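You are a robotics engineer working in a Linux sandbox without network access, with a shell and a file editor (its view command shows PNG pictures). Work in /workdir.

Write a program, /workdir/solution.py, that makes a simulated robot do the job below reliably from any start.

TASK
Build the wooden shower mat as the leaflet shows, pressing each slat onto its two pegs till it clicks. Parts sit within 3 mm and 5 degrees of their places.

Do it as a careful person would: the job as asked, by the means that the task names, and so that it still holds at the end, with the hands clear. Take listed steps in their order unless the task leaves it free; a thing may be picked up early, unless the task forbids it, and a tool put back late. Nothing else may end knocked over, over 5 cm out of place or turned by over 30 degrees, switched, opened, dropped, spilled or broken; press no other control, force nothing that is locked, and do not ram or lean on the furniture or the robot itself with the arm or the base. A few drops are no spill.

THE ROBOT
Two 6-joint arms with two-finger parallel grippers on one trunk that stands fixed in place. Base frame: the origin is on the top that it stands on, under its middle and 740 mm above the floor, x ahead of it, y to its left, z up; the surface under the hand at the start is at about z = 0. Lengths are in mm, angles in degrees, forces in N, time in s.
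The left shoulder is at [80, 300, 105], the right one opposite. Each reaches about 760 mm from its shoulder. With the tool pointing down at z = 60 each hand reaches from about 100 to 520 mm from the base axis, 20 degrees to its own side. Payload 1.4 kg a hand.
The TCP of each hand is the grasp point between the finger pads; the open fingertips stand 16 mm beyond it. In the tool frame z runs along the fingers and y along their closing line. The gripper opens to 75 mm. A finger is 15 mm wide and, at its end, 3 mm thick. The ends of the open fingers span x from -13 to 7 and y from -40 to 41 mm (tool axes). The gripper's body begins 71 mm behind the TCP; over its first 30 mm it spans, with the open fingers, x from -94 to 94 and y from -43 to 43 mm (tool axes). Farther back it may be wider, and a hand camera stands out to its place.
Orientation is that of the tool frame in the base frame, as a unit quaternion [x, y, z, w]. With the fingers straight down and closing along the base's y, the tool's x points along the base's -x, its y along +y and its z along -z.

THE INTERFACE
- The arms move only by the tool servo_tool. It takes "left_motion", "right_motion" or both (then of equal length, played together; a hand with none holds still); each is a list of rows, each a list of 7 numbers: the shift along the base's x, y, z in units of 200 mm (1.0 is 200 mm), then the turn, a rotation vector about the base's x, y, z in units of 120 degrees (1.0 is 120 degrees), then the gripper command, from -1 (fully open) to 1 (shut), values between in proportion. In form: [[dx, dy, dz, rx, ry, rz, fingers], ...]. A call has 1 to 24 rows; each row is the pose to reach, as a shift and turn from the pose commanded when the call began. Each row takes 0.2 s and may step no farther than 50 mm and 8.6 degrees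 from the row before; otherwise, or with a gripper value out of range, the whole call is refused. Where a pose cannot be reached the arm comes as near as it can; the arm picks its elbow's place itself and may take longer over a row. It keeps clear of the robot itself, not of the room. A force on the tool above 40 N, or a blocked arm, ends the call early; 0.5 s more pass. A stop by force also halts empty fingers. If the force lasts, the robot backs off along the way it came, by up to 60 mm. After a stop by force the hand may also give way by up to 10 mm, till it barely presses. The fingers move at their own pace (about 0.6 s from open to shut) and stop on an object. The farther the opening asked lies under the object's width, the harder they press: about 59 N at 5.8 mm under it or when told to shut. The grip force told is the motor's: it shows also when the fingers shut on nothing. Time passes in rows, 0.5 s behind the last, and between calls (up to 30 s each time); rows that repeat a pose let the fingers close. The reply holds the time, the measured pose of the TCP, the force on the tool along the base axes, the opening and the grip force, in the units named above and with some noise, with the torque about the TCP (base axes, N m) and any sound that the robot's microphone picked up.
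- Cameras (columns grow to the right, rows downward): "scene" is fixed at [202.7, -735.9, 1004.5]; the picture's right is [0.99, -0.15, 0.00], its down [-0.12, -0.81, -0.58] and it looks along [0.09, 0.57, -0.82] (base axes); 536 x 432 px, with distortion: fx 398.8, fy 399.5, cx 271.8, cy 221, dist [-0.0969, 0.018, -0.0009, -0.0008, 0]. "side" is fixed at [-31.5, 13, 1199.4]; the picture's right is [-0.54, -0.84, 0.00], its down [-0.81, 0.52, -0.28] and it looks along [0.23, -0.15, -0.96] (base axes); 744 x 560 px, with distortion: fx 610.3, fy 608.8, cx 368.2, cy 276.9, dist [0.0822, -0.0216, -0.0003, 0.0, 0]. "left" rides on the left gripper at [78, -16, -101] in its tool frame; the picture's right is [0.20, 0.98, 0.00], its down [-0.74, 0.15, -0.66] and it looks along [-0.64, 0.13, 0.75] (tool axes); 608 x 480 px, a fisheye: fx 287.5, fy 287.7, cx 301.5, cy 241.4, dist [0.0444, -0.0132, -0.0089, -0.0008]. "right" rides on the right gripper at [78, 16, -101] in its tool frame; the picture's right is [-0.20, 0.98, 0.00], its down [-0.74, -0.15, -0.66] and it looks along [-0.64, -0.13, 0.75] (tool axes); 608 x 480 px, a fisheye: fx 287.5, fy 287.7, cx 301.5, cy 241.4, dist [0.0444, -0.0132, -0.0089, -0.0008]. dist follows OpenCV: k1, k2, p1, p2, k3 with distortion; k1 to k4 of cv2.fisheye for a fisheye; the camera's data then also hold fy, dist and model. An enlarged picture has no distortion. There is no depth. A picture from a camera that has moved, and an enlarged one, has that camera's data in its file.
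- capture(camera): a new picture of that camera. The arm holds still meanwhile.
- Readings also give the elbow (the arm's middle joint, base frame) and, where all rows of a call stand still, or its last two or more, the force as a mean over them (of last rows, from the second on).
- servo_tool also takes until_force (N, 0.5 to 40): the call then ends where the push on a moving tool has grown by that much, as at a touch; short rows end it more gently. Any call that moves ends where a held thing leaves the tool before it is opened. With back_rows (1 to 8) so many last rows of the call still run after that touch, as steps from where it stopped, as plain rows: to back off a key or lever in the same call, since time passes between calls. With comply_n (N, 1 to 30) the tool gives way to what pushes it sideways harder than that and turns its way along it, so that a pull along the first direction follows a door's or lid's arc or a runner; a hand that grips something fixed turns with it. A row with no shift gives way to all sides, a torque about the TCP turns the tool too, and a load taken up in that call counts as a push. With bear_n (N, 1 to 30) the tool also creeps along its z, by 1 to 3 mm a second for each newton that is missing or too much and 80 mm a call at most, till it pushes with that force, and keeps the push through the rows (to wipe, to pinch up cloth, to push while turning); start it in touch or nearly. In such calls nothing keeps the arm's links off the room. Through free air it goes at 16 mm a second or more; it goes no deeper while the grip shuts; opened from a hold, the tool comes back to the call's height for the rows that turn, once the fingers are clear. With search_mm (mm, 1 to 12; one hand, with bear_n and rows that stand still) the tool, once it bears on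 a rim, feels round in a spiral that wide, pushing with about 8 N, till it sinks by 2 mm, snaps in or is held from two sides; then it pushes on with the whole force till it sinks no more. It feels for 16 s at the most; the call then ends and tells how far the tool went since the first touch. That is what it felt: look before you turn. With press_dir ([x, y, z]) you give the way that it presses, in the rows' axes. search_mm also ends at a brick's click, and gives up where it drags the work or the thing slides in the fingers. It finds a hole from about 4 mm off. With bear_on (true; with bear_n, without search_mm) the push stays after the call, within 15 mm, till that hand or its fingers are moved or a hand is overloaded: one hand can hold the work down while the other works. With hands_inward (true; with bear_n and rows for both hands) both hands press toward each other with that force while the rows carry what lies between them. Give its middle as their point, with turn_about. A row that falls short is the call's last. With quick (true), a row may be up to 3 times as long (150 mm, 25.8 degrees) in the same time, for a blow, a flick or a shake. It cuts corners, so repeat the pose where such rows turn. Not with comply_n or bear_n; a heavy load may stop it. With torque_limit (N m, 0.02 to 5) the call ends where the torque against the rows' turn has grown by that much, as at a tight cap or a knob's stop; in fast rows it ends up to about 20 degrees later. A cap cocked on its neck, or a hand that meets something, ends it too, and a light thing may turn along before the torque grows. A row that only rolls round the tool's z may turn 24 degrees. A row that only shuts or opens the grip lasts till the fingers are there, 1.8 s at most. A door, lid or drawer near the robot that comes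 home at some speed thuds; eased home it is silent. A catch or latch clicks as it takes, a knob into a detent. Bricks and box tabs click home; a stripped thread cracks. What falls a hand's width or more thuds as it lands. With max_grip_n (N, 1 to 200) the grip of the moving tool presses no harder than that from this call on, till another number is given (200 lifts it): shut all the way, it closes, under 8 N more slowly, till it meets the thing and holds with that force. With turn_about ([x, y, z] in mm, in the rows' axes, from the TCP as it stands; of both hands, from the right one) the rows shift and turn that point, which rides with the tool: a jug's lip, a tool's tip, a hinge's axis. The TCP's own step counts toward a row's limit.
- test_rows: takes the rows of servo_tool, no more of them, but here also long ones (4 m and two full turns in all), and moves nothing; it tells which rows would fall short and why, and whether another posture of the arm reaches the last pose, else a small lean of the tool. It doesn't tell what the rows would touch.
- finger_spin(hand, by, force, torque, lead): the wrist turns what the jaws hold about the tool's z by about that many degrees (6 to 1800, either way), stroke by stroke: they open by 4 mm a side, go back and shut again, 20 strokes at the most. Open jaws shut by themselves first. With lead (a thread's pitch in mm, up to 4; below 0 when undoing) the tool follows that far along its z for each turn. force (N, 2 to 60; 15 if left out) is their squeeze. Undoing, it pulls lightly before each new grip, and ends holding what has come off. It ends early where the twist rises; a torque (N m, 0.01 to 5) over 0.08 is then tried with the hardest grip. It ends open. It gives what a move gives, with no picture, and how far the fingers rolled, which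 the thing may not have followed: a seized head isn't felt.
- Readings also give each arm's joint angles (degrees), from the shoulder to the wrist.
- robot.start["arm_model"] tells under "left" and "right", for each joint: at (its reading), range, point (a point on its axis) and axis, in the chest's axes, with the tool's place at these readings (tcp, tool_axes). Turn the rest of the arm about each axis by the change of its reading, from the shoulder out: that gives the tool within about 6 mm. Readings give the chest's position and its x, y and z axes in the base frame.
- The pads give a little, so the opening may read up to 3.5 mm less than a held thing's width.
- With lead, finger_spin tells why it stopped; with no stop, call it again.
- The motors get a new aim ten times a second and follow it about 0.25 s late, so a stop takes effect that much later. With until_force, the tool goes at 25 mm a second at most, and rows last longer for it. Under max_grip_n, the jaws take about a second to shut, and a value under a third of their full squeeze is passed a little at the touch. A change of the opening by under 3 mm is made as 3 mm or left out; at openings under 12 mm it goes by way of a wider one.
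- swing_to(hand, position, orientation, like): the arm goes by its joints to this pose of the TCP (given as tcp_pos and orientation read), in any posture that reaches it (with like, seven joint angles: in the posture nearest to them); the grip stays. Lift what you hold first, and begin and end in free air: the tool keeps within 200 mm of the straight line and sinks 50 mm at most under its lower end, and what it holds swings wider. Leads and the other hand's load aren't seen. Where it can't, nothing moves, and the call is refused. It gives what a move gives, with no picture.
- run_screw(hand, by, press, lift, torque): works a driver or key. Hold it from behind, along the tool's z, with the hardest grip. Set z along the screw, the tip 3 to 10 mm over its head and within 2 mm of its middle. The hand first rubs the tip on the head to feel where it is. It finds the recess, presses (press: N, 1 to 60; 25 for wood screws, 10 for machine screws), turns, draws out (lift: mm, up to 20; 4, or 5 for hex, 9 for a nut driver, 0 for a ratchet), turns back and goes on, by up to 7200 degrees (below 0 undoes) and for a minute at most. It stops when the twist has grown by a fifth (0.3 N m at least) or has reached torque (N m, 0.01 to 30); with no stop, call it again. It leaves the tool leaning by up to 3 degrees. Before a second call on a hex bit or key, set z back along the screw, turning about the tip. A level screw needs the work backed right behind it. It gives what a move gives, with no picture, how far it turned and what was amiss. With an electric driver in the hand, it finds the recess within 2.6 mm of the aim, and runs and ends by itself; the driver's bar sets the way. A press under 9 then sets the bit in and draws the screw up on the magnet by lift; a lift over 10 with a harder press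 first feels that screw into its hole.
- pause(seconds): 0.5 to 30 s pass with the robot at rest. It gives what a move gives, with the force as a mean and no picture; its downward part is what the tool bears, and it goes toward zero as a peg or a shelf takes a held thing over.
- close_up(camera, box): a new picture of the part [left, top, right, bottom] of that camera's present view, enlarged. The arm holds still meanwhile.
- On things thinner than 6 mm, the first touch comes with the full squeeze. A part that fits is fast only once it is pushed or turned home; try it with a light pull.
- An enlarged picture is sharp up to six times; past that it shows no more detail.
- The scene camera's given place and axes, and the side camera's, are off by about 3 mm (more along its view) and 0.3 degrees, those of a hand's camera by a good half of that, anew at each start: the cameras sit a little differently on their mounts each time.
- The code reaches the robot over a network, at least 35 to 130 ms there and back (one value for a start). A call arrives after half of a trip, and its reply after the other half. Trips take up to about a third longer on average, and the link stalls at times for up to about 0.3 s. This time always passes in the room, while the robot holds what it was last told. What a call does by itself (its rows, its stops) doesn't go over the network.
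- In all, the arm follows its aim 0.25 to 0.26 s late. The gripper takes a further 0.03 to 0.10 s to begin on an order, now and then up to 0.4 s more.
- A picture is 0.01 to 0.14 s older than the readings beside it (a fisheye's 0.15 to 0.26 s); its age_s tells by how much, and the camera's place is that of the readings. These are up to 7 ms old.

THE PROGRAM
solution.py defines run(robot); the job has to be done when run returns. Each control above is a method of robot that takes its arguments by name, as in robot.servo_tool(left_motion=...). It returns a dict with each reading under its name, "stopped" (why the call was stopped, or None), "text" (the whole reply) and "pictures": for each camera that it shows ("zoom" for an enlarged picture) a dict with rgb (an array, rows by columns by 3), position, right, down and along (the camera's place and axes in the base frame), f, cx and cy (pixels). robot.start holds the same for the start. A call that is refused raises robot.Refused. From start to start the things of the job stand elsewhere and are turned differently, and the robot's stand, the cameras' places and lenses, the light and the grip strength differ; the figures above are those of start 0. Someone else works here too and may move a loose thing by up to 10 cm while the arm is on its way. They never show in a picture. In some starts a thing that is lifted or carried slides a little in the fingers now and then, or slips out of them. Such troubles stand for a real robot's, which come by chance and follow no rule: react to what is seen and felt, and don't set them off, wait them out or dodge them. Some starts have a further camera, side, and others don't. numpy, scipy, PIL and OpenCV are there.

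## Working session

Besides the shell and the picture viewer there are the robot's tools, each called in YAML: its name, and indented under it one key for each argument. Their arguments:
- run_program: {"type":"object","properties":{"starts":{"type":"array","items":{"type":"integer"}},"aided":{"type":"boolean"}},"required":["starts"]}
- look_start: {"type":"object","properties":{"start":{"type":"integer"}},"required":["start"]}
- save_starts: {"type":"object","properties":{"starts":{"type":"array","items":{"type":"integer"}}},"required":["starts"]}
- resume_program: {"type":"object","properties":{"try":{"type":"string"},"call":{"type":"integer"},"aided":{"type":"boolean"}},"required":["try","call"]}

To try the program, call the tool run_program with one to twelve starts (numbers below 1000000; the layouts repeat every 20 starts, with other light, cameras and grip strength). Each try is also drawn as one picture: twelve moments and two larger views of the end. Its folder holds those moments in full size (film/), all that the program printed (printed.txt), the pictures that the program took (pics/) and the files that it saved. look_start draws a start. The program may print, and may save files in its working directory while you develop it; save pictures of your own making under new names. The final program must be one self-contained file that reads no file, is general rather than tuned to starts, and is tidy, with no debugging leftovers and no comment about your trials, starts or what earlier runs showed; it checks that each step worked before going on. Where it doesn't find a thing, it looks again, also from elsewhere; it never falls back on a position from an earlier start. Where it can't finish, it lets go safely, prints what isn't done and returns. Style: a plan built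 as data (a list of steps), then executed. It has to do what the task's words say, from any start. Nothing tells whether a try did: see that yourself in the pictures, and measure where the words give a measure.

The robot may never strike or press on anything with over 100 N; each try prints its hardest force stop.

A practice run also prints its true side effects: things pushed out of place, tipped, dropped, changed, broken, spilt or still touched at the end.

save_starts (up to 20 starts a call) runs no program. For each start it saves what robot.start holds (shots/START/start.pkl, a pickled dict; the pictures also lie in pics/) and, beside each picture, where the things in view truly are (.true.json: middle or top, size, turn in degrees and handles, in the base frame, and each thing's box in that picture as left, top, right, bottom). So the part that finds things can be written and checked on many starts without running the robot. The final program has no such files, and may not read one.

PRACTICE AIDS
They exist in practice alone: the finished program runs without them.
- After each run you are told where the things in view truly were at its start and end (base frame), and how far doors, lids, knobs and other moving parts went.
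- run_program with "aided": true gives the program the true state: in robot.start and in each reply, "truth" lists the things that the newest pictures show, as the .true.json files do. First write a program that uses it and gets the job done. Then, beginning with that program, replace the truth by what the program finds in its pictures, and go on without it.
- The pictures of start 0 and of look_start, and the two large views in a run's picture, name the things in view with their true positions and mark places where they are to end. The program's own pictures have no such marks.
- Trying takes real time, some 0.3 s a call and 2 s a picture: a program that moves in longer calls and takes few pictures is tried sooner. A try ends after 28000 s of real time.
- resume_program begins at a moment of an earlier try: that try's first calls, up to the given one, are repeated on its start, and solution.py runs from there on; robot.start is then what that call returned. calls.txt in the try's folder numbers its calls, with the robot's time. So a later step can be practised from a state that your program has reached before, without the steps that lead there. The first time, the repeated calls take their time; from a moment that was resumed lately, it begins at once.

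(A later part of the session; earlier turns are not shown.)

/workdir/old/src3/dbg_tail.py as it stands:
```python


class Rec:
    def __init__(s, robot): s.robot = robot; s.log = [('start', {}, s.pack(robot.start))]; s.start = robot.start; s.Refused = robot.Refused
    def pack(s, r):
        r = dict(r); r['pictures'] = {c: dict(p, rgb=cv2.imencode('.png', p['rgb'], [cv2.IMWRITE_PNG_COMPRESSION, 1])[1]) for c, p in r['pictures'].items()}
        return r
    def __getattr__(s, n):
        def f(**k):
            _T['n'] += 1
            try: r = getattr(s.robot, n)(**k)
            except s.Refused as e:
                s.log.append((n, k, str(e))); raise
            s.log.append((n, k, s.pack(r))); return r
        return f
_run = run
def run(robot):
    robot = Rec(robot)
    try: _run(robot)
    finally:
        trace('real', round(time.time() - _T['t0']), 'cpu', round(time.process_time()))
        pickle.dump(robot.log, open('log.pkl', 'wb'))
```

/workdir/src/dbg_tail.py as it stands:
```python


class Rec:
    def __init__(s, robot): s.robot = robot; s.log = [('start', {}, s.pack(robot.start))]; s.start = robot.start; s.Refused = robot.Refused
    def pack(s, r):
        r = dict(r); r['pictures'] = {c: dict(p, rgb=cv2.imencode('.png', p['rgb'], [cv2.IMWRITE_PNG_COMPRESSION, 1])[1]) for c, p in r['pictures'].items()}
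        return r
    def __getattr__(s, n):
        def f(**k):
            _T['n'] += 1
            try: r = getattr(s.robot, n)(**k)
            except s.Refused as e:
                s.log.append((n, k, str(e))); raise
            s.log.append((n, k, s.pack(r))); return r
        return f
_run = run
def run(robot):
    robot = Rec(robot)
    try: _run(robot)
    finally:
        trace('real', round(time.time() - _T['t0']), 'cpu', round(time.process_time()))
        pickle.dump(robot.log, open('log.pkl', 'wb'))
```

```bash
cd /workdir; ls; cat build.sh; wc -l src/*.py
```

```text
__pycache__
build.sh
dev.py
e1.py
e2.py
e3.py
e4.py
e5.py
e6.py
fr.py
fr2.py
geo.py
held_012_start0.pkl
held_012_start9.pkl
kin.py
mont.py
old
pics
replay.py
runs
shots
solution.py
src
start0
sub.py
summ.py
t1.py
t10.py
t11.py
t12.py
t13.py
t14.py
t15.py
t16.py
t17.py
t18.py
t19.py
t2.py
t3.py
t4.py
t5.py
t6.py
t7.py
t8.py
t9.py
tr.sh
v
#!/bin/bash
# build.sh        -> dev build with tracing;  build.sh final -> tidy build
cd /workdir
if [ "$1" = final ]; then cat src/[a-z]_*.py | grep -v '#DBG' > solution.py
else cat src/a_geom.py src/dbg_head.py src/[b-z]_*.py src/dbg_tail.py > solution.py; fi
python -m py_compile solution.py && wc -l solution.py
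  134 src/a_geom.py
  490 src/b_vision.py
  223 src/c_arm.py
  122 src/d_bench.py
   14 src/dbg_head.py
   22 src/dbg_tail.py
   85 src/e_plan.py
   21 src/exp4.py
   12 src/exp5.py
    9 src/exp_common.py
  446 src/f_work.py
 1578 total
```

```bash
cd /workdir; cat src/a_geom.py src/c_arm.py
```

```text
import collections
import functools
import itertools
import re

import cv2
import numpy as np
from scipy.optimize import linear_sum_assignment
from scipy.spatial import ConvexHull
from scipy.spatial.transform import Rotation


# ---------------------------------------------------------------- poses (4 x 4, mm)

def pose(position=(0, 0, 0), rotation=None):
    result = np.eye(4)
    result[:3, 3] = position
    if rotation is not None:
        result[:3, :3] = rotation
    return result


def turn(vector):
    """The rotation matrix of a rotation vector in degrees."""
    return cv2.Rodrigues(np.radians(np.asarray(vector, float)))[0]


def turn_vector(rotation):
    return np.degrees(Rotation.from_matrix(rotation).as_rotvec())


def flat_pose(x, y, z, yaw=0.0):
    return pose((x, y, z), turn((0, 0, yaw)))


def inverse(frame):
    return pose(-frame[:3, :3].T @ frame[:3, 3], frame[:3, :3].T)


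def apply(frame, points):
    return np.asarray(points) @ frame[:3, :3].T + frame[:3, 3]


def difference(start, end):
    """Shift and turn (base axes) that lead from one pose to another."""
    return np.r_[end[:3, 3] - start[:3, 3], turn_vector(end[:3, :3] @ start[:3, :3].T)]


def displaced(frame, step):
    return pose(frame[:3, 3] + step[:3], turn(step[3:]) @ frame[:3, :3])


def raised(frame, height):
    return pose((0, 0, height)) @ frame


def pointing_down(yaw=0.0, pitch=0.0):
    """The tool's orientation with the fingers down, leaning their tips by pitch toward the heading yaw."""
    return turn((0, 0, yaw)) @ turn((0, -pitch, 0)) @ np.diag([-1.0, 1.0, -1.0])


def yaw_of(frame):
    return np.degrees(np.arctan2(frame[1, 0], frame[0, 0]))


def tilt_of(frame):
    return np.degrees(np.arccos(np.clip(frame[2, 2], -1, 1)))


def norm(vector):
    return float(np.linalg.norm(vector))


# ---------------------------------------------------------------- kinematics

class Chain:
    """The six joints of one arm, from the model that the robot tells."""

    def __init__(self, start, hand):
        model = start["arm_model"][hand]
        chest = pose(start["chest position"], np.array(start["chest axes"]).T)
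        self.used = [j for j, (low, high) in enumerate(model["range"]) if high > low]
        self.rest = np.array(model["at"])[self.used]
        self.limits = np.array(model["range"])[self.used]
        self.points = apply(chest, np.array(model["point"])[self.used])
        axes = np.array(model["axis"])[self.used] @ chest[:3, :3].T
        self.axes = axes / np.linalg.norm(axes, axis=1, keepdims=True)
        tool_axes = Rotation.from_matrix(np.array(model["tool_axes"]).T).as_matrix()
        self.tool = chest @ pose(model["tcp"], tool_axes)

    def joints(self, angles):
        """The tool's pose, and a point and the axis of each joint."""
        frame, points, axes = np.eye(4), [], []
        for point, axis, change in zip(self.points, self.axes, angles - self.rest):
            points.append(apply(frame, point))
            axes.append(frame[:3, :3] @ axis)
            rotation = turn(axis * change)
            frame = frame @ pose(point - rotation @ point, rotation)
        return frame @ self.tool, np.array(points), np.array(axes)

    def forward(self, angles):
        return self.joints(angles)[0]

    def jacobian(self, angles):
        """The tool's pose, and its shift (mm) and turn (degrees) per degree of each joint."""
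        frame, points, axes = self.joints(angles)
        return frame, np.vstack([np.radians(np.cross(axes, frame[:3, 3] - points)).T, axes.T])

    def facing(self, target):
        """Angles to start a search from: the arm at rest, swung toward the target and rolled like it."""
        angles = self.rest.copy()
        (x0, y0, _), (x1, y1, _) = (frame[:3, 3] - self.points[0] for frame in (self.tool, target))
        angles[0] += np.degrees(np.arctan2(y1, x1) - np.arctan2(y0, x0)) * self.axes[0, 2]
        frame, _, axes = self.joints(angles)
        angles[5] += difference(frame, target)[3:] @ axes[5]
        return np.clip(angles, *self.limits.T)

    def solve(self, target, seed, error=0.0, margin=0.0):
        """Readings at which the tool is at the target, given the joints' error, and by how much they miss it."""
        angles, weight = seed, np.array([1, 1, 1, 3, 3, 3])
        low, high = self.limits[:, 0] + margin, self.limits[:, 1] - margin
        for _ in range(30):
            frame, jacobian = self.jacobian(angles + error)
            miss = difference(frame, target) * weight
            if norm(miss) < 0.01:
                break
            jacobian = jacobian * weight[:, None]
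            slope = jacobian.T @ miss
            jacobian[:, ((angles <= low) & (slope < 0)) | ((angles >= high) & (slope > 0))] = 0
            step = np.linalg.solve(jacobian.T @ jacobian + 0.02 * np.eye(6), jacobian.T @ miss)
            before, angles = angles, np.clip(angles + step * 25 / max(np.abs(step).max(), 25), low, high)
            if norm(angles - before) < 0.005:
                break
        return angles, norm(miss)


# ---------------------------------------------------------------- an arm

PLAY = np.array([0.4, 1.4, 0.95, 1.1, 0.9, 0.85])            # degrees by which friction lets a joint trail
JERK = np.array([0.18, 0.25, 0.25, 0.25, 0.15, 0.18])        # degrees by which a moved joint misses, as it sticks and slips
SLACK = np.array([1.0, 1.0, 2.0, 1.3, 1.3, 0.7])             # errors of the tool that matter alike (mm, degrees)
STIFFNESS = np.array([1.4, 1.4, 1.4, 0.175, 0.175, 0.175])   # N m per degree of trailing
OPEN = 75.0
TRAVEL_HEIGHT = 62.0                                         # of the lowest point of hand and slat


def corners(low, high):
    return np.array(list(itertools.product(*zip(low, high))), float)


HAND_BODY = np.vstack([list(itertools.product((-94, 0, 94), (-43, 0, 43), (-115, -71))),
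                       corners((-50, -62, -62), (10, 62, -62))])


class Setback(Exception):
    """Something did not work out; the step can be tried again."""


class Arm:
    """One arm: what it was told, what it reads, and how far its readings are known to be off."""

    def __init__(self, robot, hand):
        self.robot, self.hand = robot, hand
        self.side = 1 if hand == "left" else -1
        self.chain = Chain(robot.start, hand)
        self.heard = ""
        self.read(robot.start)
        self.command, self.opening = self.tool, OPEN
        self.play, self.sag = PLAY, np.zeros(6)     # half the width of each joint's friction band, and its middle
        self.adrift = False     # after a stop the commanded pose is known only roughly
        self.error, self.lessons = np.zeros(6), []
        self.middle = []        # where held slats were seen along the tool's y: the fingers' true middle
        self.held = None        # the held slat, with its pose in the tool's frame
        self.parked = False

    def read(self, reply):
        self.heard += str(reply.get("heard", ""))
        self.force = norm(reply[self.hand + "_ft_force"])
        self.tool = pose(reply[self.hand + "_tcp_pos"],
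                         Rotation.from_quat(reply[self.hand + "_orientation"]).as_matrix())
        self.gap = reply[self.hand + "_finger_gap"]
        self.angles = self.chain.solve(self.tool, np.array(reply[self.hand + "_joint angles"])[self.chain.used],
                                       margin=-5)[0]

    def learn(self, true_tool):
        """Note how far the joints truly are from their readings in this posture."""
        self.error = self.chain.solve(true_tool, self.angles + self.error, margin=-20)[0] - self.angles
        self.lessons = [lesson for lesson in self.lessons if norm(lesson[0] - self.angles) > 15]
        self.lessons.append((self.angles, self.error))

    def expected_error(self, angles):
        if not self.lessons:
            return np.zeros(6)
        places, errors = (np.array(column) for column in zip(*self.lessons))
        weights = 1 / (0.5 + np.linalg.norm((places - angles) / (60, 15, 25, 25, 30, 90), axis=1)) ** 3
        return weights @ errors / weights.sum()

    def true_tool(self):
        return self.chain.forward(self.angles + self.error)

    def posture_for(self, target):
        """The readings at which the tool is expected to be at a distant target, and their miss."""
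        angles = self.chain.facing(target)
        for _ in range(2):
            angles, miss = self.chain.solve(target, angles, self.expected_error(angles), 2.0)
        return angles, miss

    def outline(self):
        """The outermost points of the hand and of what it holds, in the tool's frame."""
        points = [HAND_BODY, corners((-4, -self.opening / 2 - 3, 16), (4, self.opening / 2 + 3, 16))]
        if self.held is not None:
            points.append(apply(self.held.pose, corners(-SLAT / 2, SLAT / 2)))
        return np.vstack(points)

    def boxes(self):
        """Boxes round the arm, for what it hides from a fixed camera."""
        tool, points, _ = self.chain.joints(self.angles + self.error)
        boxes = [box(tool @ pose((0, 0, -130)), (190, 100, 130), "other"),
                 box(tool @ pose((-15, 0, -25)), (60, 110, 80), "other")]
        for start, end in zip(np.vstack([points[0] * (1, 1, 0), points[1:5]]), points[1:]):
            lie = Rotation.align_vectors([end - start], [(1, 0, 0)])[0].as_matrix()
            boxes.append(box(pose((start + end) / 2, lie), (norm(end - start) + 60, 70, 70), "other"))
        return boxes

    def play_rows(self, poses):
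        """One call with these poses as its rows; gives why it was stopped and the row that fell short, if any."""
        rows = [(difference(self.command, one) / (200, 200, 200, 120, 120, 120)).tolist()
                + [1 - 2 * self.opening / OPEN] for one in poses]
        reply = self.robot.servo_tool(**{self.hand + "_motion": rows})
        self.read(reply)
        trace('  send', self.hand, len(poses), 'cmd-q', self.chain.solve(poses[-1], self.angles, margin=-5)[0] - self.angles, 'F', reply[self.hand + '_ft_force'], 'gap', self.gap, reply['stopped'] or '', extra(reply))  #DBG
        short = re.search(r"out of reach\D*(\d+)", reply["text"])
        short = min(int(short[1]), len(poses)) if short else 0
        self.command = self.tool if reply["stopped"] else poses[short - 1]
        self.adrift = self.adrift or bool(reply["stopped"] or short)
        return reply["stopped"], short

    def send(self, poses):
        """Play these poses; where the arm falls short of one, it draws back a little the way it came."""
        way = [self.command] + poses
        for first in range(0, len(poses), 24):
            stopped, short = self.play_rows(poses[first:first + 24])
            if stopped:
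                raise Setback(stopped)
            if short:
                self.play_rows(way[:first + short][:-4:-1])
                raise Setback("the arm fell short")
            if self.held and not self.holding():
                raise Setback("the slat slipped out")

    @property
    def clicked(self):
        return "snap" in self.heard or "click" in self.heard

    def holding(self):
        return abs(self.gap - SLAT[1]) < 4.5

    def drive(self, legs, rest=1):
        """Command the joints along legs of (angles, mm a row at most), then rest for so many rows."""
        poses, start = [], self.commanded()
        for end, pace in legs:
            end = np.clip(end, self.chain.limits[:, 0] + 0.3, self.chain.limits[:, 1] - 0.3)
            dense = [self.chain.forward(angles) for angles in np.linspace(start, end, 9)]
            steps = np.array([difference(a, b) for a, b in zip(dense, dense[1:])]) * 8
            count = int(max(np.linalg.norm(steps[:, :3], axis=1).max() / pace,
                            np.linalg.norm(steps[:, 3:], axis=1).max() / 6.5)) + 1
            poses += [self.chain.forward(angles) for angles in np.linspace(start, end, count + 1)[1:]]
            start = end
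        self.send(poses + poses[-1:] * rest)

    def feel(self):
        """Rock all joints to and fro in free air: they trail alike both ways, which shows what is commanded."""
        middle, trails = self.commanded(), []
        for sense in (1, -1):
            self.drive([(middle + sense * (1.2 + 2 * PLAY) * (1, 1, -1, 1, 1, 1), 10.0)])
            trails.append(self.commanded() - self.angles)
        trace('  felt', np.mean(trails, axis=0) - self.sag)  #DBG
        self.command = self.chain.forward(self.commanded() - np.mean(trails, axis=0) + self.sag)
        self.adrift = False

    def follow(self, way, pace):
        """Lead the joints through these angles, commanding each ahead by what its friction takes."""
        angles, lead, legs = self.angles, np.zeros(6), []
        for goal in way:
            lead = np.where(np.abs(goal - angles) > 0.05, np.sign(goal - angles) * self.play, lead)
            if not legs:
                legs.append((angles + self.sag + 0.8 * lead, 40.0))
            legs.append((goal + self.sag + lead, pace))
            angles = goal
        self.drive(legs)

    def step_toward(self, target):
        """The change of angles that gets nearest to a target, leaving still the joints whose jerk would spoil it."""
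        jacobian = self.chain.jacobian(self.angles + self.error)[1] / SLACK[:, None]
        miss = jacobian @ (self.chain.solve(target, self.angles, self.error, 1.0)[0] - self.angles)
        choices = []
        for moving in itertools.product((0, 1), repeat=6):
            step = np.linalg.lstsq(jacobian * moving, miss, rcond=None)[0] * moving
            choices.append((norm(jacobian @ step - miss) ** 2 + norm(jacobian * JERK * moving) ** 2, step))
        return min(choices, key=lambda choice: choice[0])[1]

    def glide(self, target, pace=4.0, tries=1):
        """A short straight move of the true tool in free air, corrected by the readings."""
        for _ in range(tries):
            step = self.step_toward(target)
            if not step.any():
                break
            goal = self.angles + step
            self.follow([goal], pace)
            short = (goal - self.angles) * (step != 0) * (not self.adrift)
            self.sag = np.clip(self.sag + 0.35 * short, -0.6 * PLAY, 0.6 * PLAY)
            self.play = np.clip(self.play + 0.25 * short * np.sign(step), 0.6 * PLAY, 1.7 * PLAY)
            trace('    step', step, 'short', short, 'miss', difference(target, self.true_tool()), 'sag', self.sag, 'play', self.play)  #DBG

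    def travel(self, goal, overshoot):
        """Go to a posture at travel height, drawing back by what overshoot(points) asks on the way."""
        way, outline = [], self.outline()
        count = int(np.abs((goal - self.angles) / (4, 4, 5, 5, 5, 6)).max()) + 1
        for angles in np.linspace(self.angles, goal, count + 1):
            error = self.expected_error(angles) if way else self.error
            tool = self.chain.forward(angles + error)
            points = apply(tool, outline)
            shift = np.array([-overshoot(points) if way else 0, 0, max(TRAVEL_HEIGHT - points[:, 2].min(), 0)])
            way.append(self.chain.solve(pose(shift) @ tool, angles, error, 2.0)[0])
        self.parked = False
        try:
            self.follow(way, 38.0)
        finally:
            self.error = self.expected_error(self.angles)

    def commanded(self):
        return self.chain.solve(self.command, self.angles, margin=-5)[0]

    def levers(self, angles):
        """How far each joint lifts the tool (m per radian)."""
        return np.degrees(self.chain.jacobian(angles + self.error)[1][2]) / 1000

    def dip(self, depth, force=0.0):
        """The turn of the shoulder alone that lowers the tool this far, and then presses with this force."""
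        lever = self.levers(self.angles)[1]
        return -(np.degrees(depth / 1000 / lever) + force * lever / STIFFNESS[1]) * np.eye(6)[1]

    def bear(self, angles, force, pace=6.0):
        """Command the joints so far beyond these angles that the tool presses straight down with this force."""
        self.drive([(angles + self.sag - force * self.levers(angles) / STIFFNESS, pace)])

    def grip(self, opening):
        """Set the fingers' opening, with the joints at ease where they are."""
        self.opening = opening
        self.drive([(self.angles + self.sag, 40.0)], 4)

    def view(self):
        reply = self.robot.capture(camera=self.hand)
        self.heard += str(reply.get("heard", ""))
        view = View(reply["pictures"][self.hand], self.tool, self.gap)
        view.correct(self.true_tool())
        return view
```

```bash
cd /workdir; cat src/b_vision.py
```

```text
# ---------------------------------------------------------------- the kit (mm, in the grid's frame)

SLAT = np.array([140.0, 40.0, 16.0])
BOARD_TOP, BAR_TOP, PEG_TOP, STOP_TOP = 12.0, 18.0, 28.0, 18.5
HOME_HEIGHT = 26.8      # of the middle of a slat that has clicked
ON_PEGS = PEG_TOP + SLAT[2] / 2 - HOME_HEIGHT     # how much higher it is when it lies on top of its pegs
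BOARD_HALF = (165.0, 430.0)
LEAFLET_HALF = 250.0
PEG_RADIUS, PEG_OFFSET = 4.4, 45.0
COLOURS = {"cream": (190, 158, 110), "orange": (165, 93, 48), "brown": (72, 48, 38),
           "board": (125, 128, 118), "bar": (54, 54, 54), "peg": (205, 200, 190),
           "stop": (200, 158, 50), "table": (190, 172, 142), "other": (40, 40, 40)}
MATERIALS = list(COLOURS)
WOODS, OTHER = MATERIALS[:3], MATERIALS.index("other")


def box(frame, size, material):
    return frame, np.asarray(size, float) / 2, MATERIALS.index(material)


def block(x, y, length, width, low, high, material, yaw=0.0):
    return box(flat_pose(0, 0, 0, yaw) @ pose((x, y, (low + high) / 2)), (length, width, high - low), material)


def moved(frame, boxes):
    return [(frame @ own, half, material) for own, half, material in boxes]


def materials_of(boxes):
    """The boxes' materials by their numbers; the number -1 stands for none of them."""
    return np.array([material for _, _, material in boxes] + [OTHER])


def distance_to(boxes, points):
    """The least distance from any of the points to any of the boxes; below zero if one lies inside."""
    least = np.inf
    for frame, half, _ in boxes:
        beyond = np.abs((points - frame[:3, 3]) @ frame[:3, :3]) - half
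        least = min(least, (np.linalg.norm(np.maximum(beyond, 0), axis=1) + np.minimum(beyond.max(1), 0)).min())
    return least


def near(boxes, frame, radius):
    return [one for one in boxes if distance_to([one], frame[None, :3, 3]) < radius]


def slat_model(colour):
    return [box(np.eye(4), SLAT, colour)]


def seat_pose(quarter, across):
    """Where a slat sits when it is home."""
    return flat_pose(0, 0, 0, 90 * quarter) @ pose((76, across, HOME_HEIGHT))


def grid_model():
    boxes = [block(0, 0, 304, 6, BOARD_TOP, BAR_TOP, "bar", yaw) for yaw in (0, 90)]
    for yaw in (0, 90, 180, 270):
        boxes.append(block(149, 0, 6, 304, BOARD_TOP, BAR_TOP, "bar", yaw))
        boxes += [block(x, 76, 16, 152, BOARD_TOP, BAR_TOP, "bar", yaw) for x in (31, 121)]
        boxes += [block(76, y, 152, 6, BOARD_TOP, BAR_TOP - 1, "bar", yaw) for y in (26, 76, 126)]
    return boxes


def stop_model():
    return [block(157, y, 8, length, BOARD_TOP, STOP_TOP, "stop", yaw)
            for yaw in (0, 90, 180, 270) for y, length in ((0, 36), (142, 38), (-142, 38))]


def board_model():
    return [block(0, 0, 2 * BOARD_HALF[0], 2 * BOARD_HALF[1], 0, BOARD_TOP, "board"),
            block(0, 0, 3000, 3000, -20, 0, "table")]


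def leaflet_model():
    """The room behind the grid that is left to the leaflet, which leans back there."""
    return [box(pose((270, 0, 133), turn((0, -54, 0))), (326, 2 * LEAFLET_HALF, 4), "other")]


PEGS = np.array([apply(seat_pose(quarter, across), (along, 0, 0))[:2]
                 for quarter in range(4) for across in (26, 76, 126) for along in (-PEG_OFFSET, PEG_OFFSET)])


def peg_model():
    return [block(x, y, 2 * PEG_RADIUS, 2 * PEG_RADIUS, BAR_TOP, PEG_TOP, "peg") for x, y in PEGS]


# ---------------------------------------------------------------- pictures

def features(rgb):
    """Brightness and two hues on a log scale, where light and colour cast only add a constant."""
    red, green, blue = np.moveaxis(np.log(np.asarray(rgb, np.float32) + 10), -1, 0)
    return np.stack([(red + green + blue) / 6, 1.5 * (red - green), green - blue], -1)


LOOKS = features(list(COLOURS.values()))
FINGER = np.array([(x, y, z) for z, xs, ys in ((18, (-6, 7), (-1.5, 5)), (-7, (-30, 8), (-1.5, 10)),
                                               (-62, (-62, 10), (-1.5, 31)))
                   for x in xs for y in ys], float)


class View:
    """A picture with its camera's pose; for a hand's camera, with the parts that the hand hides."""

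    def __init__(self, picture, tool=None, gap=None):
        self.rgb = picture["rgb"]
        self.image = features(cv2.GaussianBlur(self.rgb.astype(np.float32), (0, 0), 0.7))
        axes = np.array([picture["right"], picture["down"], picture["along"]]).T
        self.camera = pose(picture["position"], Rotation.from_matrix(axes).as_matrix())
        self.focal = np.array([picture["f"], picture.get("fy", picture["f"])])
        self.centre = np.array([picture["cx"], picture["cy"]])
        self.model, self.dist = picture.get("model"), picture.get("dist")
        self.tool, self.tint = tool, np.zeros(3)
        self.clear = np.full(self.rgb.shape[:2], 255, np.uint8)
        if self.model == "fisheye":
            cv2.circle(self.clear, tuple(int(c) for c in self.centre), 515, 0, 400)
        if tool is not None:
            self.hide_hand(gap)
        self.clear = cv2.erode(self.clear, np.ones((5, 5), np.uint8), borderValue=0)

    def correct(self, tool):
        """Carry the camera along to a better estimate of the tool's pose."""
        self.camera, self.tool = tool @ inverse(self.tool) @ self.camera, tool

    def hide_hand(self, gap):
        shares = np.linspace(0, 1, 8)[:, None, None, None]
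        for side in (-1, 1):
            corners = (FINGER + (0, gap / 2, 0)) * (1, side, 1)
            points = (corners[:, None] * shares + corners[None] * (1 - shares)).reshape(-1, 3)
            hull = cv2.convexHull(self.project(apply(self.tool, points)).round().astype(np.int32))
            cv2.fillConvexPoly(self.clear, hull, 0)
        rim = self.project(apply(self.tool, [(18, y, -70) for y in np.linspace(-70, 70, 15)]))
        below = rim[[-1, 0]] * (3, 1) + (-2 * self.centre[0], 4 * self.rgb.shape[0])
        cv2.fillPoly(self.clear, [np.vstack([rim, below]).round().astype(np.int32)], 0)

    def project(self, points):
        x, y, z = np.moveaxis(apply(inverse(self.camera), points), -1, 0)
        if self.model == "fisheye":
            radius = np.maximum(np.hypot(x, y), 1e-9)
            angle = np.minimum(np.arctan2(radius, z), 1.4)
            scale = angle * np.polyval(np.r_[self.dist[::-1], 1], angle ** 2) / radius
            x, y = x * scale, y * scale
        else:
            x, y = x / np.maximum(z, 1.0), y / np.maximum(z, 1.0)
            if self.model is not None:
                k1, k2, p1, p2, k3 = self.dist
                r2 = np.minimum(x * x + y * y, 2.0)
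                scale = 1 + r2 * (k1 + r2 * (k2 + r2 * k3))
                x, y = (x * scale + 2 * p1 * x * y + p2 * (r2 + 2 * x * x),
                        y * scale + p1 * (r2 + 2 * y * y) + 2 * p2 * x * y)
        return np.clip(np.stack([x, y], -1) * self.focal + self.centre, -1e4, 1e4)

    def sample(self, pixels):
        pixels = pixels.astype(np.float32)
        return cv2.remap(self.image, pixels[..., 0], pixels[..., 1], cv2.INTER_LINEAR,
                         borderMode=cv2.BORDER_REPLICATE)

    def shows(self, pixels):
        height, width = self.clear.shape
        columns, rows = np.moveaxis(pixels.round().astype(int), -1, 0)
        return self.clear[rows.clip(0, height - 1), columns.clip(0, width - 1)] > 0


def cast(eye, targets, boxes):
    """The first box on the way from the eye through each target (-1: none), and its depth (1: the target)."""
    rays = (targets - eye).astype(np.float32)
    depth, first = np.full(len(rays), np.inf, np.float32), np.full(len(rays), -1)
    for index, (frame, half, _) in enumerate(boxes):
        origin = ((eye - frame[:3, 3]) @ frame[:3, :3]).astype(np.float32)[:, None]
        slope = 1 / (frame[:3, :3].T.astype(np.float32) @ rays.T + np.float32(1e-9))
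        middle, reach = -origin * slope, np.abs(slope) * half.astype(np.float32)[:, None]
        enter, leave = (middle - reach).max(0), (middle + reach).min(0)
        hit = (enter < leave) & (enter > 0) & (enter < depth)
        depth[hit], first[hit] = enter[hit], index
    return first, depth


def outline(boxes, eye, spacing):
    """Points on the boxes' outlines as seen from the eye, and on the creases at the ends of slats.

    With each come the edge's direction and the box's number.
    """
    points, directions, owners = [np.zeros((0, 3))], [np.zeros((0, 3))], [np.zeros(0, int)]
    for index, (frame, half, material) in enumerate(boxes):
        if MATERIALS[material] in ("peg", "table", "other"):
            continue
        local_eye = apply(inverse(frame), eye)
        for axis, a, b in ((0, 1, 2), (1, 2, 0), (2, 0, 1)):
            count = max(2, int(2 * half[axis] / spacing))
            for sign_a, sign_b in itertools.product((-1, 1), repeat=2):
                faces_seen = int(sign_a * local_eye[a] > half[a]) + int(sign_b * local_eye[b] > half[b])
                if faces_seen == 1 or (faces_seen == 2 and axis == 1 and MATERIALS[material] in WOODS):
                    line = np.zeros((count, 3))
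                    line[:, axis] = ((np.arange(count) + 0.5) * 2 / count - 1) * half[axis]
                    line[:, a], line[:, b] = sign_a * half[a], sign_b * half[b]
                    points.append(apply(frame, line))
                    directions.append(np.tile(frame[:3, axis], (count, 1)))
                    owners.append(np.full(count, index))
    return np.vstack(points), np.vstack(directions), np.concatenate(owners)


class Edges:
    """The visible edges of a body in one view, and where the picture has them."""

    def __init__(self, view, body, others, spacing, reach):
        self.view = view
        eye, boxes = view.camera[:3, 3], body + others
        points, directions, owners = outline(body, eye, spacing)
        keep = view.shows(view.project(points))
        points, directions, owners = points[keep], directions[keep], owners[keep]
        across = np.cross(directions, points - eye)
        across /= np.linalg.norm(across, axis=1, keepdims=True)
        pixels = view.project(points)
        tangents = view.project(points + 0.1 * directions) - pixels
        normals = tangents[:, ::-1] * (1, -1) / np.linalg.norm(tangents, axis=1, keepdims=True)
        scale = ((view.project(points + 0.1 * across) - pixels) * normals).sum(1) * 10

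        # What lies to either side of each point, near and a little farther off.
        targets = points + across / scale[:, None] * np.array([-2.5, -0.3, 0.3, 2.5])[:, None, None]
        first, depth = (part.reshape(4, -1) for part in cast(eye, targets.reshape(-1, 3), boxes))
        seen = materials_of(boxes)[first]
        tops = np.array([np.r_[frame[:3, 2], frame[:3, 2] @ frame[:3, 3] + half[2]] for frame, half, _ in boxes])
        spots = eye + (targets - eye) * np.minimum(depth, 1e3)[..., None]
        flank = (seen < len(WOODS)) & ((tops[first, :3] * spots).sum(2) < tops[first, 3] - 0.5)
        own = first == owners
        crease = own.all(0) & (flank[0] != flank[3])
        border = (seen[0] == seen[1]) & (seen[2] == seen[3]) & (seen[1] != seen[2]) & own[1:3].any(0)
        border &= ~(np.isin(seen, (MATERIALS.index("peg"), OTHER)) | flank & ~own)[1:3].any(0)
        keep = (crease | border) & (depth[1:3].min(0) > 1 - 12 / np.linalg.norm(points - eye, axis=1))
        contrast = LOOKS[seen[2]] - LOOKS[seen[1]] + np.outer(crease * (flank[0] - 0.5), (0.3, 0, 0))
        self.points, self.normals, self.pixels = points[keep], normals[keep], pixels[keep]
        self.crease = crease[keep]
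        self.found = self.search(contrast[keep], reach)

    def search(self, contrast, reach):
        """Up to three places along each normal (pixels; far off: none) with the expected change of colour."""
        if not len(self.points):
            return np.zeros((0, 3))
        offsets = np.arange(-reach - 4, reach + 4.1, 0.5)
        line = self.pixels[:, None] + offsets[:, None] * self.normals[:, None]
        along = self.normals[:, None, ::-1] * (1, -1)
        profile = sum(self.view.sample(line + shift * along) for shift in (-1.5, 0, 1.5)) / 3
        size = np.linalg.norm(contrast, axis=1, keepdims=True)
        # Pictures show a change of brightness sharply, but smear a change of hue.
        light = np.exp(2 * profile[..., 0])
        brightening = (light[:, 7:-3] - light[:, 3:-7]) / (2 * cv2.blur(light, (33, 1))[:, 5:-5])
        change = np.dstack([brightening, 0.8 * (profile[:, 10:, 1:] - profile[:, :-10, 1:])])
        score = (change * (contrast / size)[:, None]).sum(2)
        alike = score > 0.5 * np.linalg.norm(change, axis=2)
        score = np.where(self.view.shows(line[:, 5:-5]), score, 0)
        left, middle, right = score[:, :-2], score[:, 1:-1], score[:, 2:]
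        peak = (middle > left) & (middle >= right) & alike[:, 1:-1] & (left != 0) & (right != 0)
        peak &= middle > np.maximum(0.15 * size, 0.025)
        strength = np.where(peak, middle, 0)
        strength[strength < 0.4 * strength.max(1, keepdims=True)] = 0
        place = offsets[6:-6] + 0.25 * (left - right) / np.minimum(left - 2 * middle + right, -1e-9)
        best = np.argsort(-strength, axis=1)[:, :3]
        return np.where(np.take_along_axis(strength, best, 1) > 0, np.take_along_axis(place, best, 1), 1e3)

    def residuals(self, change):
        """How far each edge point lies from the nearest place found, once the body has moved by change."""
        shift = ((self.view.project(apply(change, self.points)) - self.pixels) * self.normals).sum(1)
        misses = self.found - shift[:, None]
        return np.take_along_axis(misses, np.abs(misses).argmin(1)[:, None], 1)[:, 0]

    def jacobian(self, pivot):
        gradient = np.stack([((self.view.project(self.points + 0.1 * axis) - self.pixels) * self.normals).sum(1)
                             for axis in np.eye(3)], 1) * 10
        return np.hstack([gradient, np.radians(np.cross(self.points - pivot, gradient))])


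class Fit:
    """The pose of a body that best matches the edges in some views, starting from a guess.

    doubt: how far off the guess may be (mm and degrees, in the guess's own axes, about pivot).
    reaches: how far the edges are searched in each round (pixels).
    """

    def __init__(self, views, model, guess, doubt, others=(), reaches=(12, 6, 3), spacing=3.0, pivot=None):
        pivot = guess[:3, 3] if pivot is None else pivot
        axes = np.kron(np.eye(2), guess[:3, :3])
        prior = axes @ np.diag(4 / np.asarray(doubt, float) ** 2) @ axes.T
        self.pose, total = guess, np.zeros(6)
        for reach in reaches:
            fixed = others(self.pose) if callable(others) else list(others)
            self.edges = [Edges(view, moved(self.pose, model), fixed, spacing, reach) for view in views]
            jacobian = np.vstack([edges.jacobian(pivot + total[:3]) for edges in self.edges])
            about, step = pose(pivot + total[:3]), np.zeros(6)
            for width in np.geomspace(reach * 1.2, max(reach / 3, 1.2), 8):
                change = displaced(about, step) @ inverse(about)
                misses = np.concatenate([edges.residuals(change) for edges in self.edges])
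                weights = np.maximum(1 - (misses / width) ** 2, 0) ** 2 / max(width / 2, 1) ** 2
                information = (jacobian.T * weights) @ jacobian
                step = step + np.linalg.solve(information + prior,
                                              jacobian.T @ (weights * misses) - prior @ (total + step))
            change = displaced(about, step) @ inverse(about)
            self.pose, total = change @ self.pose, total + step
        self.misses = np.concatenate([edges.residuals(change) for edges in self.edges])
        matched = np.abs(self.misses) < 1.5
        self.count = int(matched.sum())
        self.share = self.count / max((matched | ~np.concatenate([edges.crease for edges in self.edges])).sum(), 1)
        self.score = np.maximum(1 - (self.misses / 1.5) ** 2, 0).sum() * self.share
        self.spread = np.sqrt(np.diag(axes.T @ np.linalg.inv(information + prior) @ axes)) * 2  #DBG


def fit_slat(views, colour, guess, doubt, others, reaches):
    """The best fit of a slat near a guess; if it matches only in part, it is tried farther along its axis."""
    fits = [Fit(views, slat_model(colour), guess, doubt, others, reaches, spacing=2.0)]
    shifts = (0, -8, 8, -16, 16, -26, 26) if 0.4 < fits[0].share < 0.9 else (0,)
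    fits += [Fit(views, slat_model(colour), fits[0].pose @ pose((shift, 0, 0)), doubt, others, reaches, spacing=2.0)
             for shift in shifts[1:]]
    return max(zip(fits, shifts), key=lambda choice: choice[0].score * (1 - abs(choice[1]) / 200))[0]


def plane_points(frame, half_x, half_y, step):
    """A raster of points in a frame's xy plane; rows go along x, columns along y."""
    xs, ys = (np.arange(-round(half / step), round(half / step) + 1) * step for half in (half_x, half_y))
    return apply(frame, np.stack(np.meshgrid(xs, ys, [0.0], indexing="ij"), -1)[:, :, 0])


def detail(image, valid, width):
    """The image less its local mean, so that soft shadows drop out."""
    weight = valid.astype(np.float32)[..., None]
    mean = cv2.GaussianBlur(image * weight, (0, 0), width)
    mean /= cv2.GaussianBlur(weight, (0, 0), width)[..., None] + 1e-3
    return cv2.GaussianBlur((image - mean) * weight, (0, 0), 0.8)


def peaks(score, count, spacing):
    """The indices of the highest local maxima of a map, best first."""
    top = score == cv2.dilate(score, np.ones((spacing, spacing), np.uint8))
    places = np.argwhere(top)
    return places[np.argsort(-score[top])[:count]]


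def grid_shifts(view, model, guess, others, radius, count):
    """Likely poses of the grid near a guess, by matching its pattern in the plane of its bars."""
    step, eye = 2.0, view.camera[:3, 3]
    margin = int(radius / step)
    points = plane_points(raised(guess, BAR_TOP), 180, 180, step)
    boxes = moved(guess, model)
    first, _ = cast(eye, points.reshape(-1, 3), boxes)
    expected = LOOKS[materials_of(boxes)[first]].reshape(points.shape)
    expected = detail(expected, np.ones(points.shape[:2]), 8)
    wide = plane_points(raised(guess, BAR_TOP), 180 + margin * step, 180 + margin * step, step)
    pixels = view.project(wide)
    valid = view.shows(pixels) & (cast(eye, wide.reshape(-1, 3), others)[0] < 0).reshape(wide.shape[:2])
    rays = wide - eye
    steepness = (np.abs(rays[..., 2]) / np.linalg.norm(rays, axis=2)).astype(np.float32)
    seen = detail(view.sample(pixels), valid, 8) * steepness[..., None] ** 2
    score = cv2.matchTemplate(seen, expected, cv2.TM_CCORR)
    return [guess @ pose((*(place - margin) * step, 0)) for place in peaks(score, count, 5)]


def unlikeness(looks, others):
    return np.linalg.norm((looks - others) * (0.5, 1, 1), axis=-1)


def slat_marks(view, plane, half_x, half_y, count, known, colour=None):
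    """Places in a plane where a slat-sized patch is more wood-coloured than all that is round it.

    With a colour: where it is more like that colour than the known things there would make it.
    """
    step, marks = 2.5, []
    points = plane_points(plane, half_x + 85, half_y + 85, step)
    pixels = view.project(points)
    looks = view.sample(pixels) - view.tint
    first = cast(view.camera[:3, 3], points.reshape(-1, 3), known)[0].reshape(points.shape[:2])
    if colour is None:
        wood, valid = looks @ (-0.3, 1.0, 1.3), view.shows(pixels) & (first < 0)
    else:
        behind, sought = materials_of(known)[first], MATERIALS.index(colour)
        wood = np.clip(2 * (unlikeness(looks, LOOKS[behind]) - unlikeness(looks, LOOKS[sought])), 0, 0.6)
        valid = view.shows(pixels) & (behind != sought) & (behind != OTHER)
    layers = np.stack([wood * valid, valid], -1).astype(np.float32)
    middle = (np.array(wood.shape[::-1]) - 1) / 2
    for yaw in range(0, 180, 5):
        cos, sin = abs(np.cos(np.radians(yaw))), abs(np.sin(np.radians(yaw)))
        size = (np.array([[cos, sin], [sin, cos]]) @ wood.shape[::-1]).astype(int)
        warp = cv2.getRotationMatrix2D(tuple(middle), -yaw, 1)
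        warp[:, 2] += (size - 1) / 2 - middle
        turned = cv2.warpAffine(layers, warp, tuple(size))

        def patch(length, width, along=0, across=0):
            sums = np.roll(cv2.blur(turned, (width, length)), (-along, -across), (0, 1))
            return sums[..., 0] / (sums[..., 1] + 1e-3), sums[..., 1]

        pairs = [((17, 9, along, 0), (17, 3, along, side * 11)) for along in (-18, 0, 18) for side in (-1, 1)]
        pairs += [((9, 9, end * 21, 0), (3, 11, end * 31, 0)) for end in (-1, 1)]
        score = 0
        for inner, outer in pairs:
            (inside, inside_seen), (outside, outside_seen) = patch(*inner), patch(*outer)
            contrast = (inside - outside) / (np.abs(inside - outside) + 0.2)
            score = score + np.where(np.minimum(inside_seen, outside_seen) > 0.4, contrast, 0.15) / len(pairs)
        back = cv2.invertAffineTransform(warp)
        for row, column in peaks(score.astype(np.float32), 3 * count, 15):
            y, x = (back @ (column, row, 1) - middle) * step
            if abs(x) <= half_x and abs(y) <= half_y and score[row, column] > 0.3:
                marks.append((score[row, column], plane @ flat_pose(x, y, 0, yaw)))
    chosen = []
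    for _, mark in sorted(marks, key=lambda mark: -mark[0]):
        if len(chosen) < count and not any(overlapping(mark, other) for other in chosen):
            chosen.append(mark)
    return chosen


def axis_gaps(one, other):
    """The ways from points on one slat's long axis to points on another's."""
    line = np.linspace(-50, 50, 21)[:, None] * (1, 0, 0)
    return (apply(one, line)[:, None] - apply(other, line)[None]).reshape(-1, 3)


def overlapping(one, other):
    """Whether two slats cover each other, seen from above."""
    return np.linalg.norm(axis_gaps(one, other)[:, :2], axis=1).min() < 28


def in_line(one, other):
    return overlapping(one, other) and abs(one[:2, 0] @ other[:2, 0]) > 0.85 * norm(one[:2, 0]) * norm(other[:2, 0])


def clashing(one, other):
    """Whether two slats would need the same room."""
    return np.linalg.norm(axis_gaps(one, other) / (28, 28, 11), axis=1).min() < 1


def heights(points, boxes):
    """The height of the highest box under each point."""
    eye = np.r_[points[:, :2].mean(0), 3000.0]
    return eye[2] * (1 - np.minimum(cast(eye, points * (1, 1, 0) + (0, 0, BOARD_TOP), boxes)[1], 1.1)
                     * (1 - BOARD_TOP / eye[2]))


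def resting_poses(mark, grounds):
    """The ways a slat can lie on any of these sets of boxes at a place known to a few mm, likeliest first."""
    level = flat_pose(*mark[:2, 3], 0, yaw_of(mark))
    underside = plane_points(pose((0, 0, -SLAT[2] / 2)), 70, 20, 2.0).reshape(-1, 3)
    grounds = [[one for one in near(boxes, mark, 85) if one[2] != OTHER] for boxes in grounds]
    probes, poses = apply(level, [(0, 0, 0), (0, 5, 0), (0, -5, 0), (8, 0, 0), (-8, 0, 0)]), []
    for supports, probe in itertools.product({len(boxes): boxes for boxes in grounds}.values(), probes):
        frame = level
        for _ in range(3):
            points = apply(frame, underside)
            points[:, 2] = heights(points, supports).round(1)
            planes = ConvexHull(np.vstack([points, probe - (0, 0, 50)]), qhull_options="QJ").equations
            planes = planes[planes[:, 2] > 0.75]
            plane = planes[np.argmin(-(planes[:, :2] @ probe[:2] + planes[:, 3]) / planes[:, 2])]
            along = np.cross(np.cross((0, 0, 1), level[:3, 0]), plane[:3])
            along /= norm(along)
            height = (SLAT[2] / 2 - plane[:2] @ level[:2, 3] - plane[3]) / plane[2]
            frame = pose((*level[:2, 3], height), np.array([along, np.cross(plane[:3], along), plane[:3]]).T)
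            if tilt_of(frame) < 12:
                break
        if all(norm(difference(frame, other)) > 3 for other in poses):
            poses.append(frame)
    return poses


def tint_of(view, grid):
    """How the light and the camera shift colours in this picture, from the look of the board."""
    pixels = view.project(plane_points(raised(grid, BOARD_TOP), 155, 420, 6))
    looks = view.sample(pixels)[view.shows(pixels)]
    if len(looks) < 100:
        return np.zeros(3)
    looks = looks[looks[:, 0] > np.percentile(looks[:, 0], 35)]
    return np.median(looks[looks[:, 1] <= np.percentile(looks[:, 1], 50)], axis=0) - LOOKS[MATERIALS.index("board")]


def slat_colour(views, frame, others):
    """The material that the top of a slat lying there looks like.

    None if too little of it shows; "other" if slats that are known to lie behind it would look the same.
    """
    points = plane_points(frame @ pose((0, 0, SLAT[2] / 2)), 55, 12, 3).reshape(-1, 1, 3)
    looks, behind = [], []
    for view in views:
        pixels = view.project(points)
        first, depth = cast(view.camera[:3, 3], points[:, 0], others)
        seen = view.shows(pixels)[:, 0] & (depth > 1)
        looks.append(view.sample(pixels)[seen, 0] - view.tint)
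        behind.append(materials_of(others)[first[seen]])
    looks = np.vstack(looks)
    if len(looks) < 60:
        return None
    distances = unlikeness(LOOKS, np.median(looks, axis=0))
    distances[[MATERIALS.index(name) for name in ("stop", "peg", "table")]] = np.inf
    known = np.mean(np.concatenate(behind) == distances.argmin()) > 0.75
    return "other" if known or distances.min() > 0.4 else MATERIALS[distances.argmin()]
```

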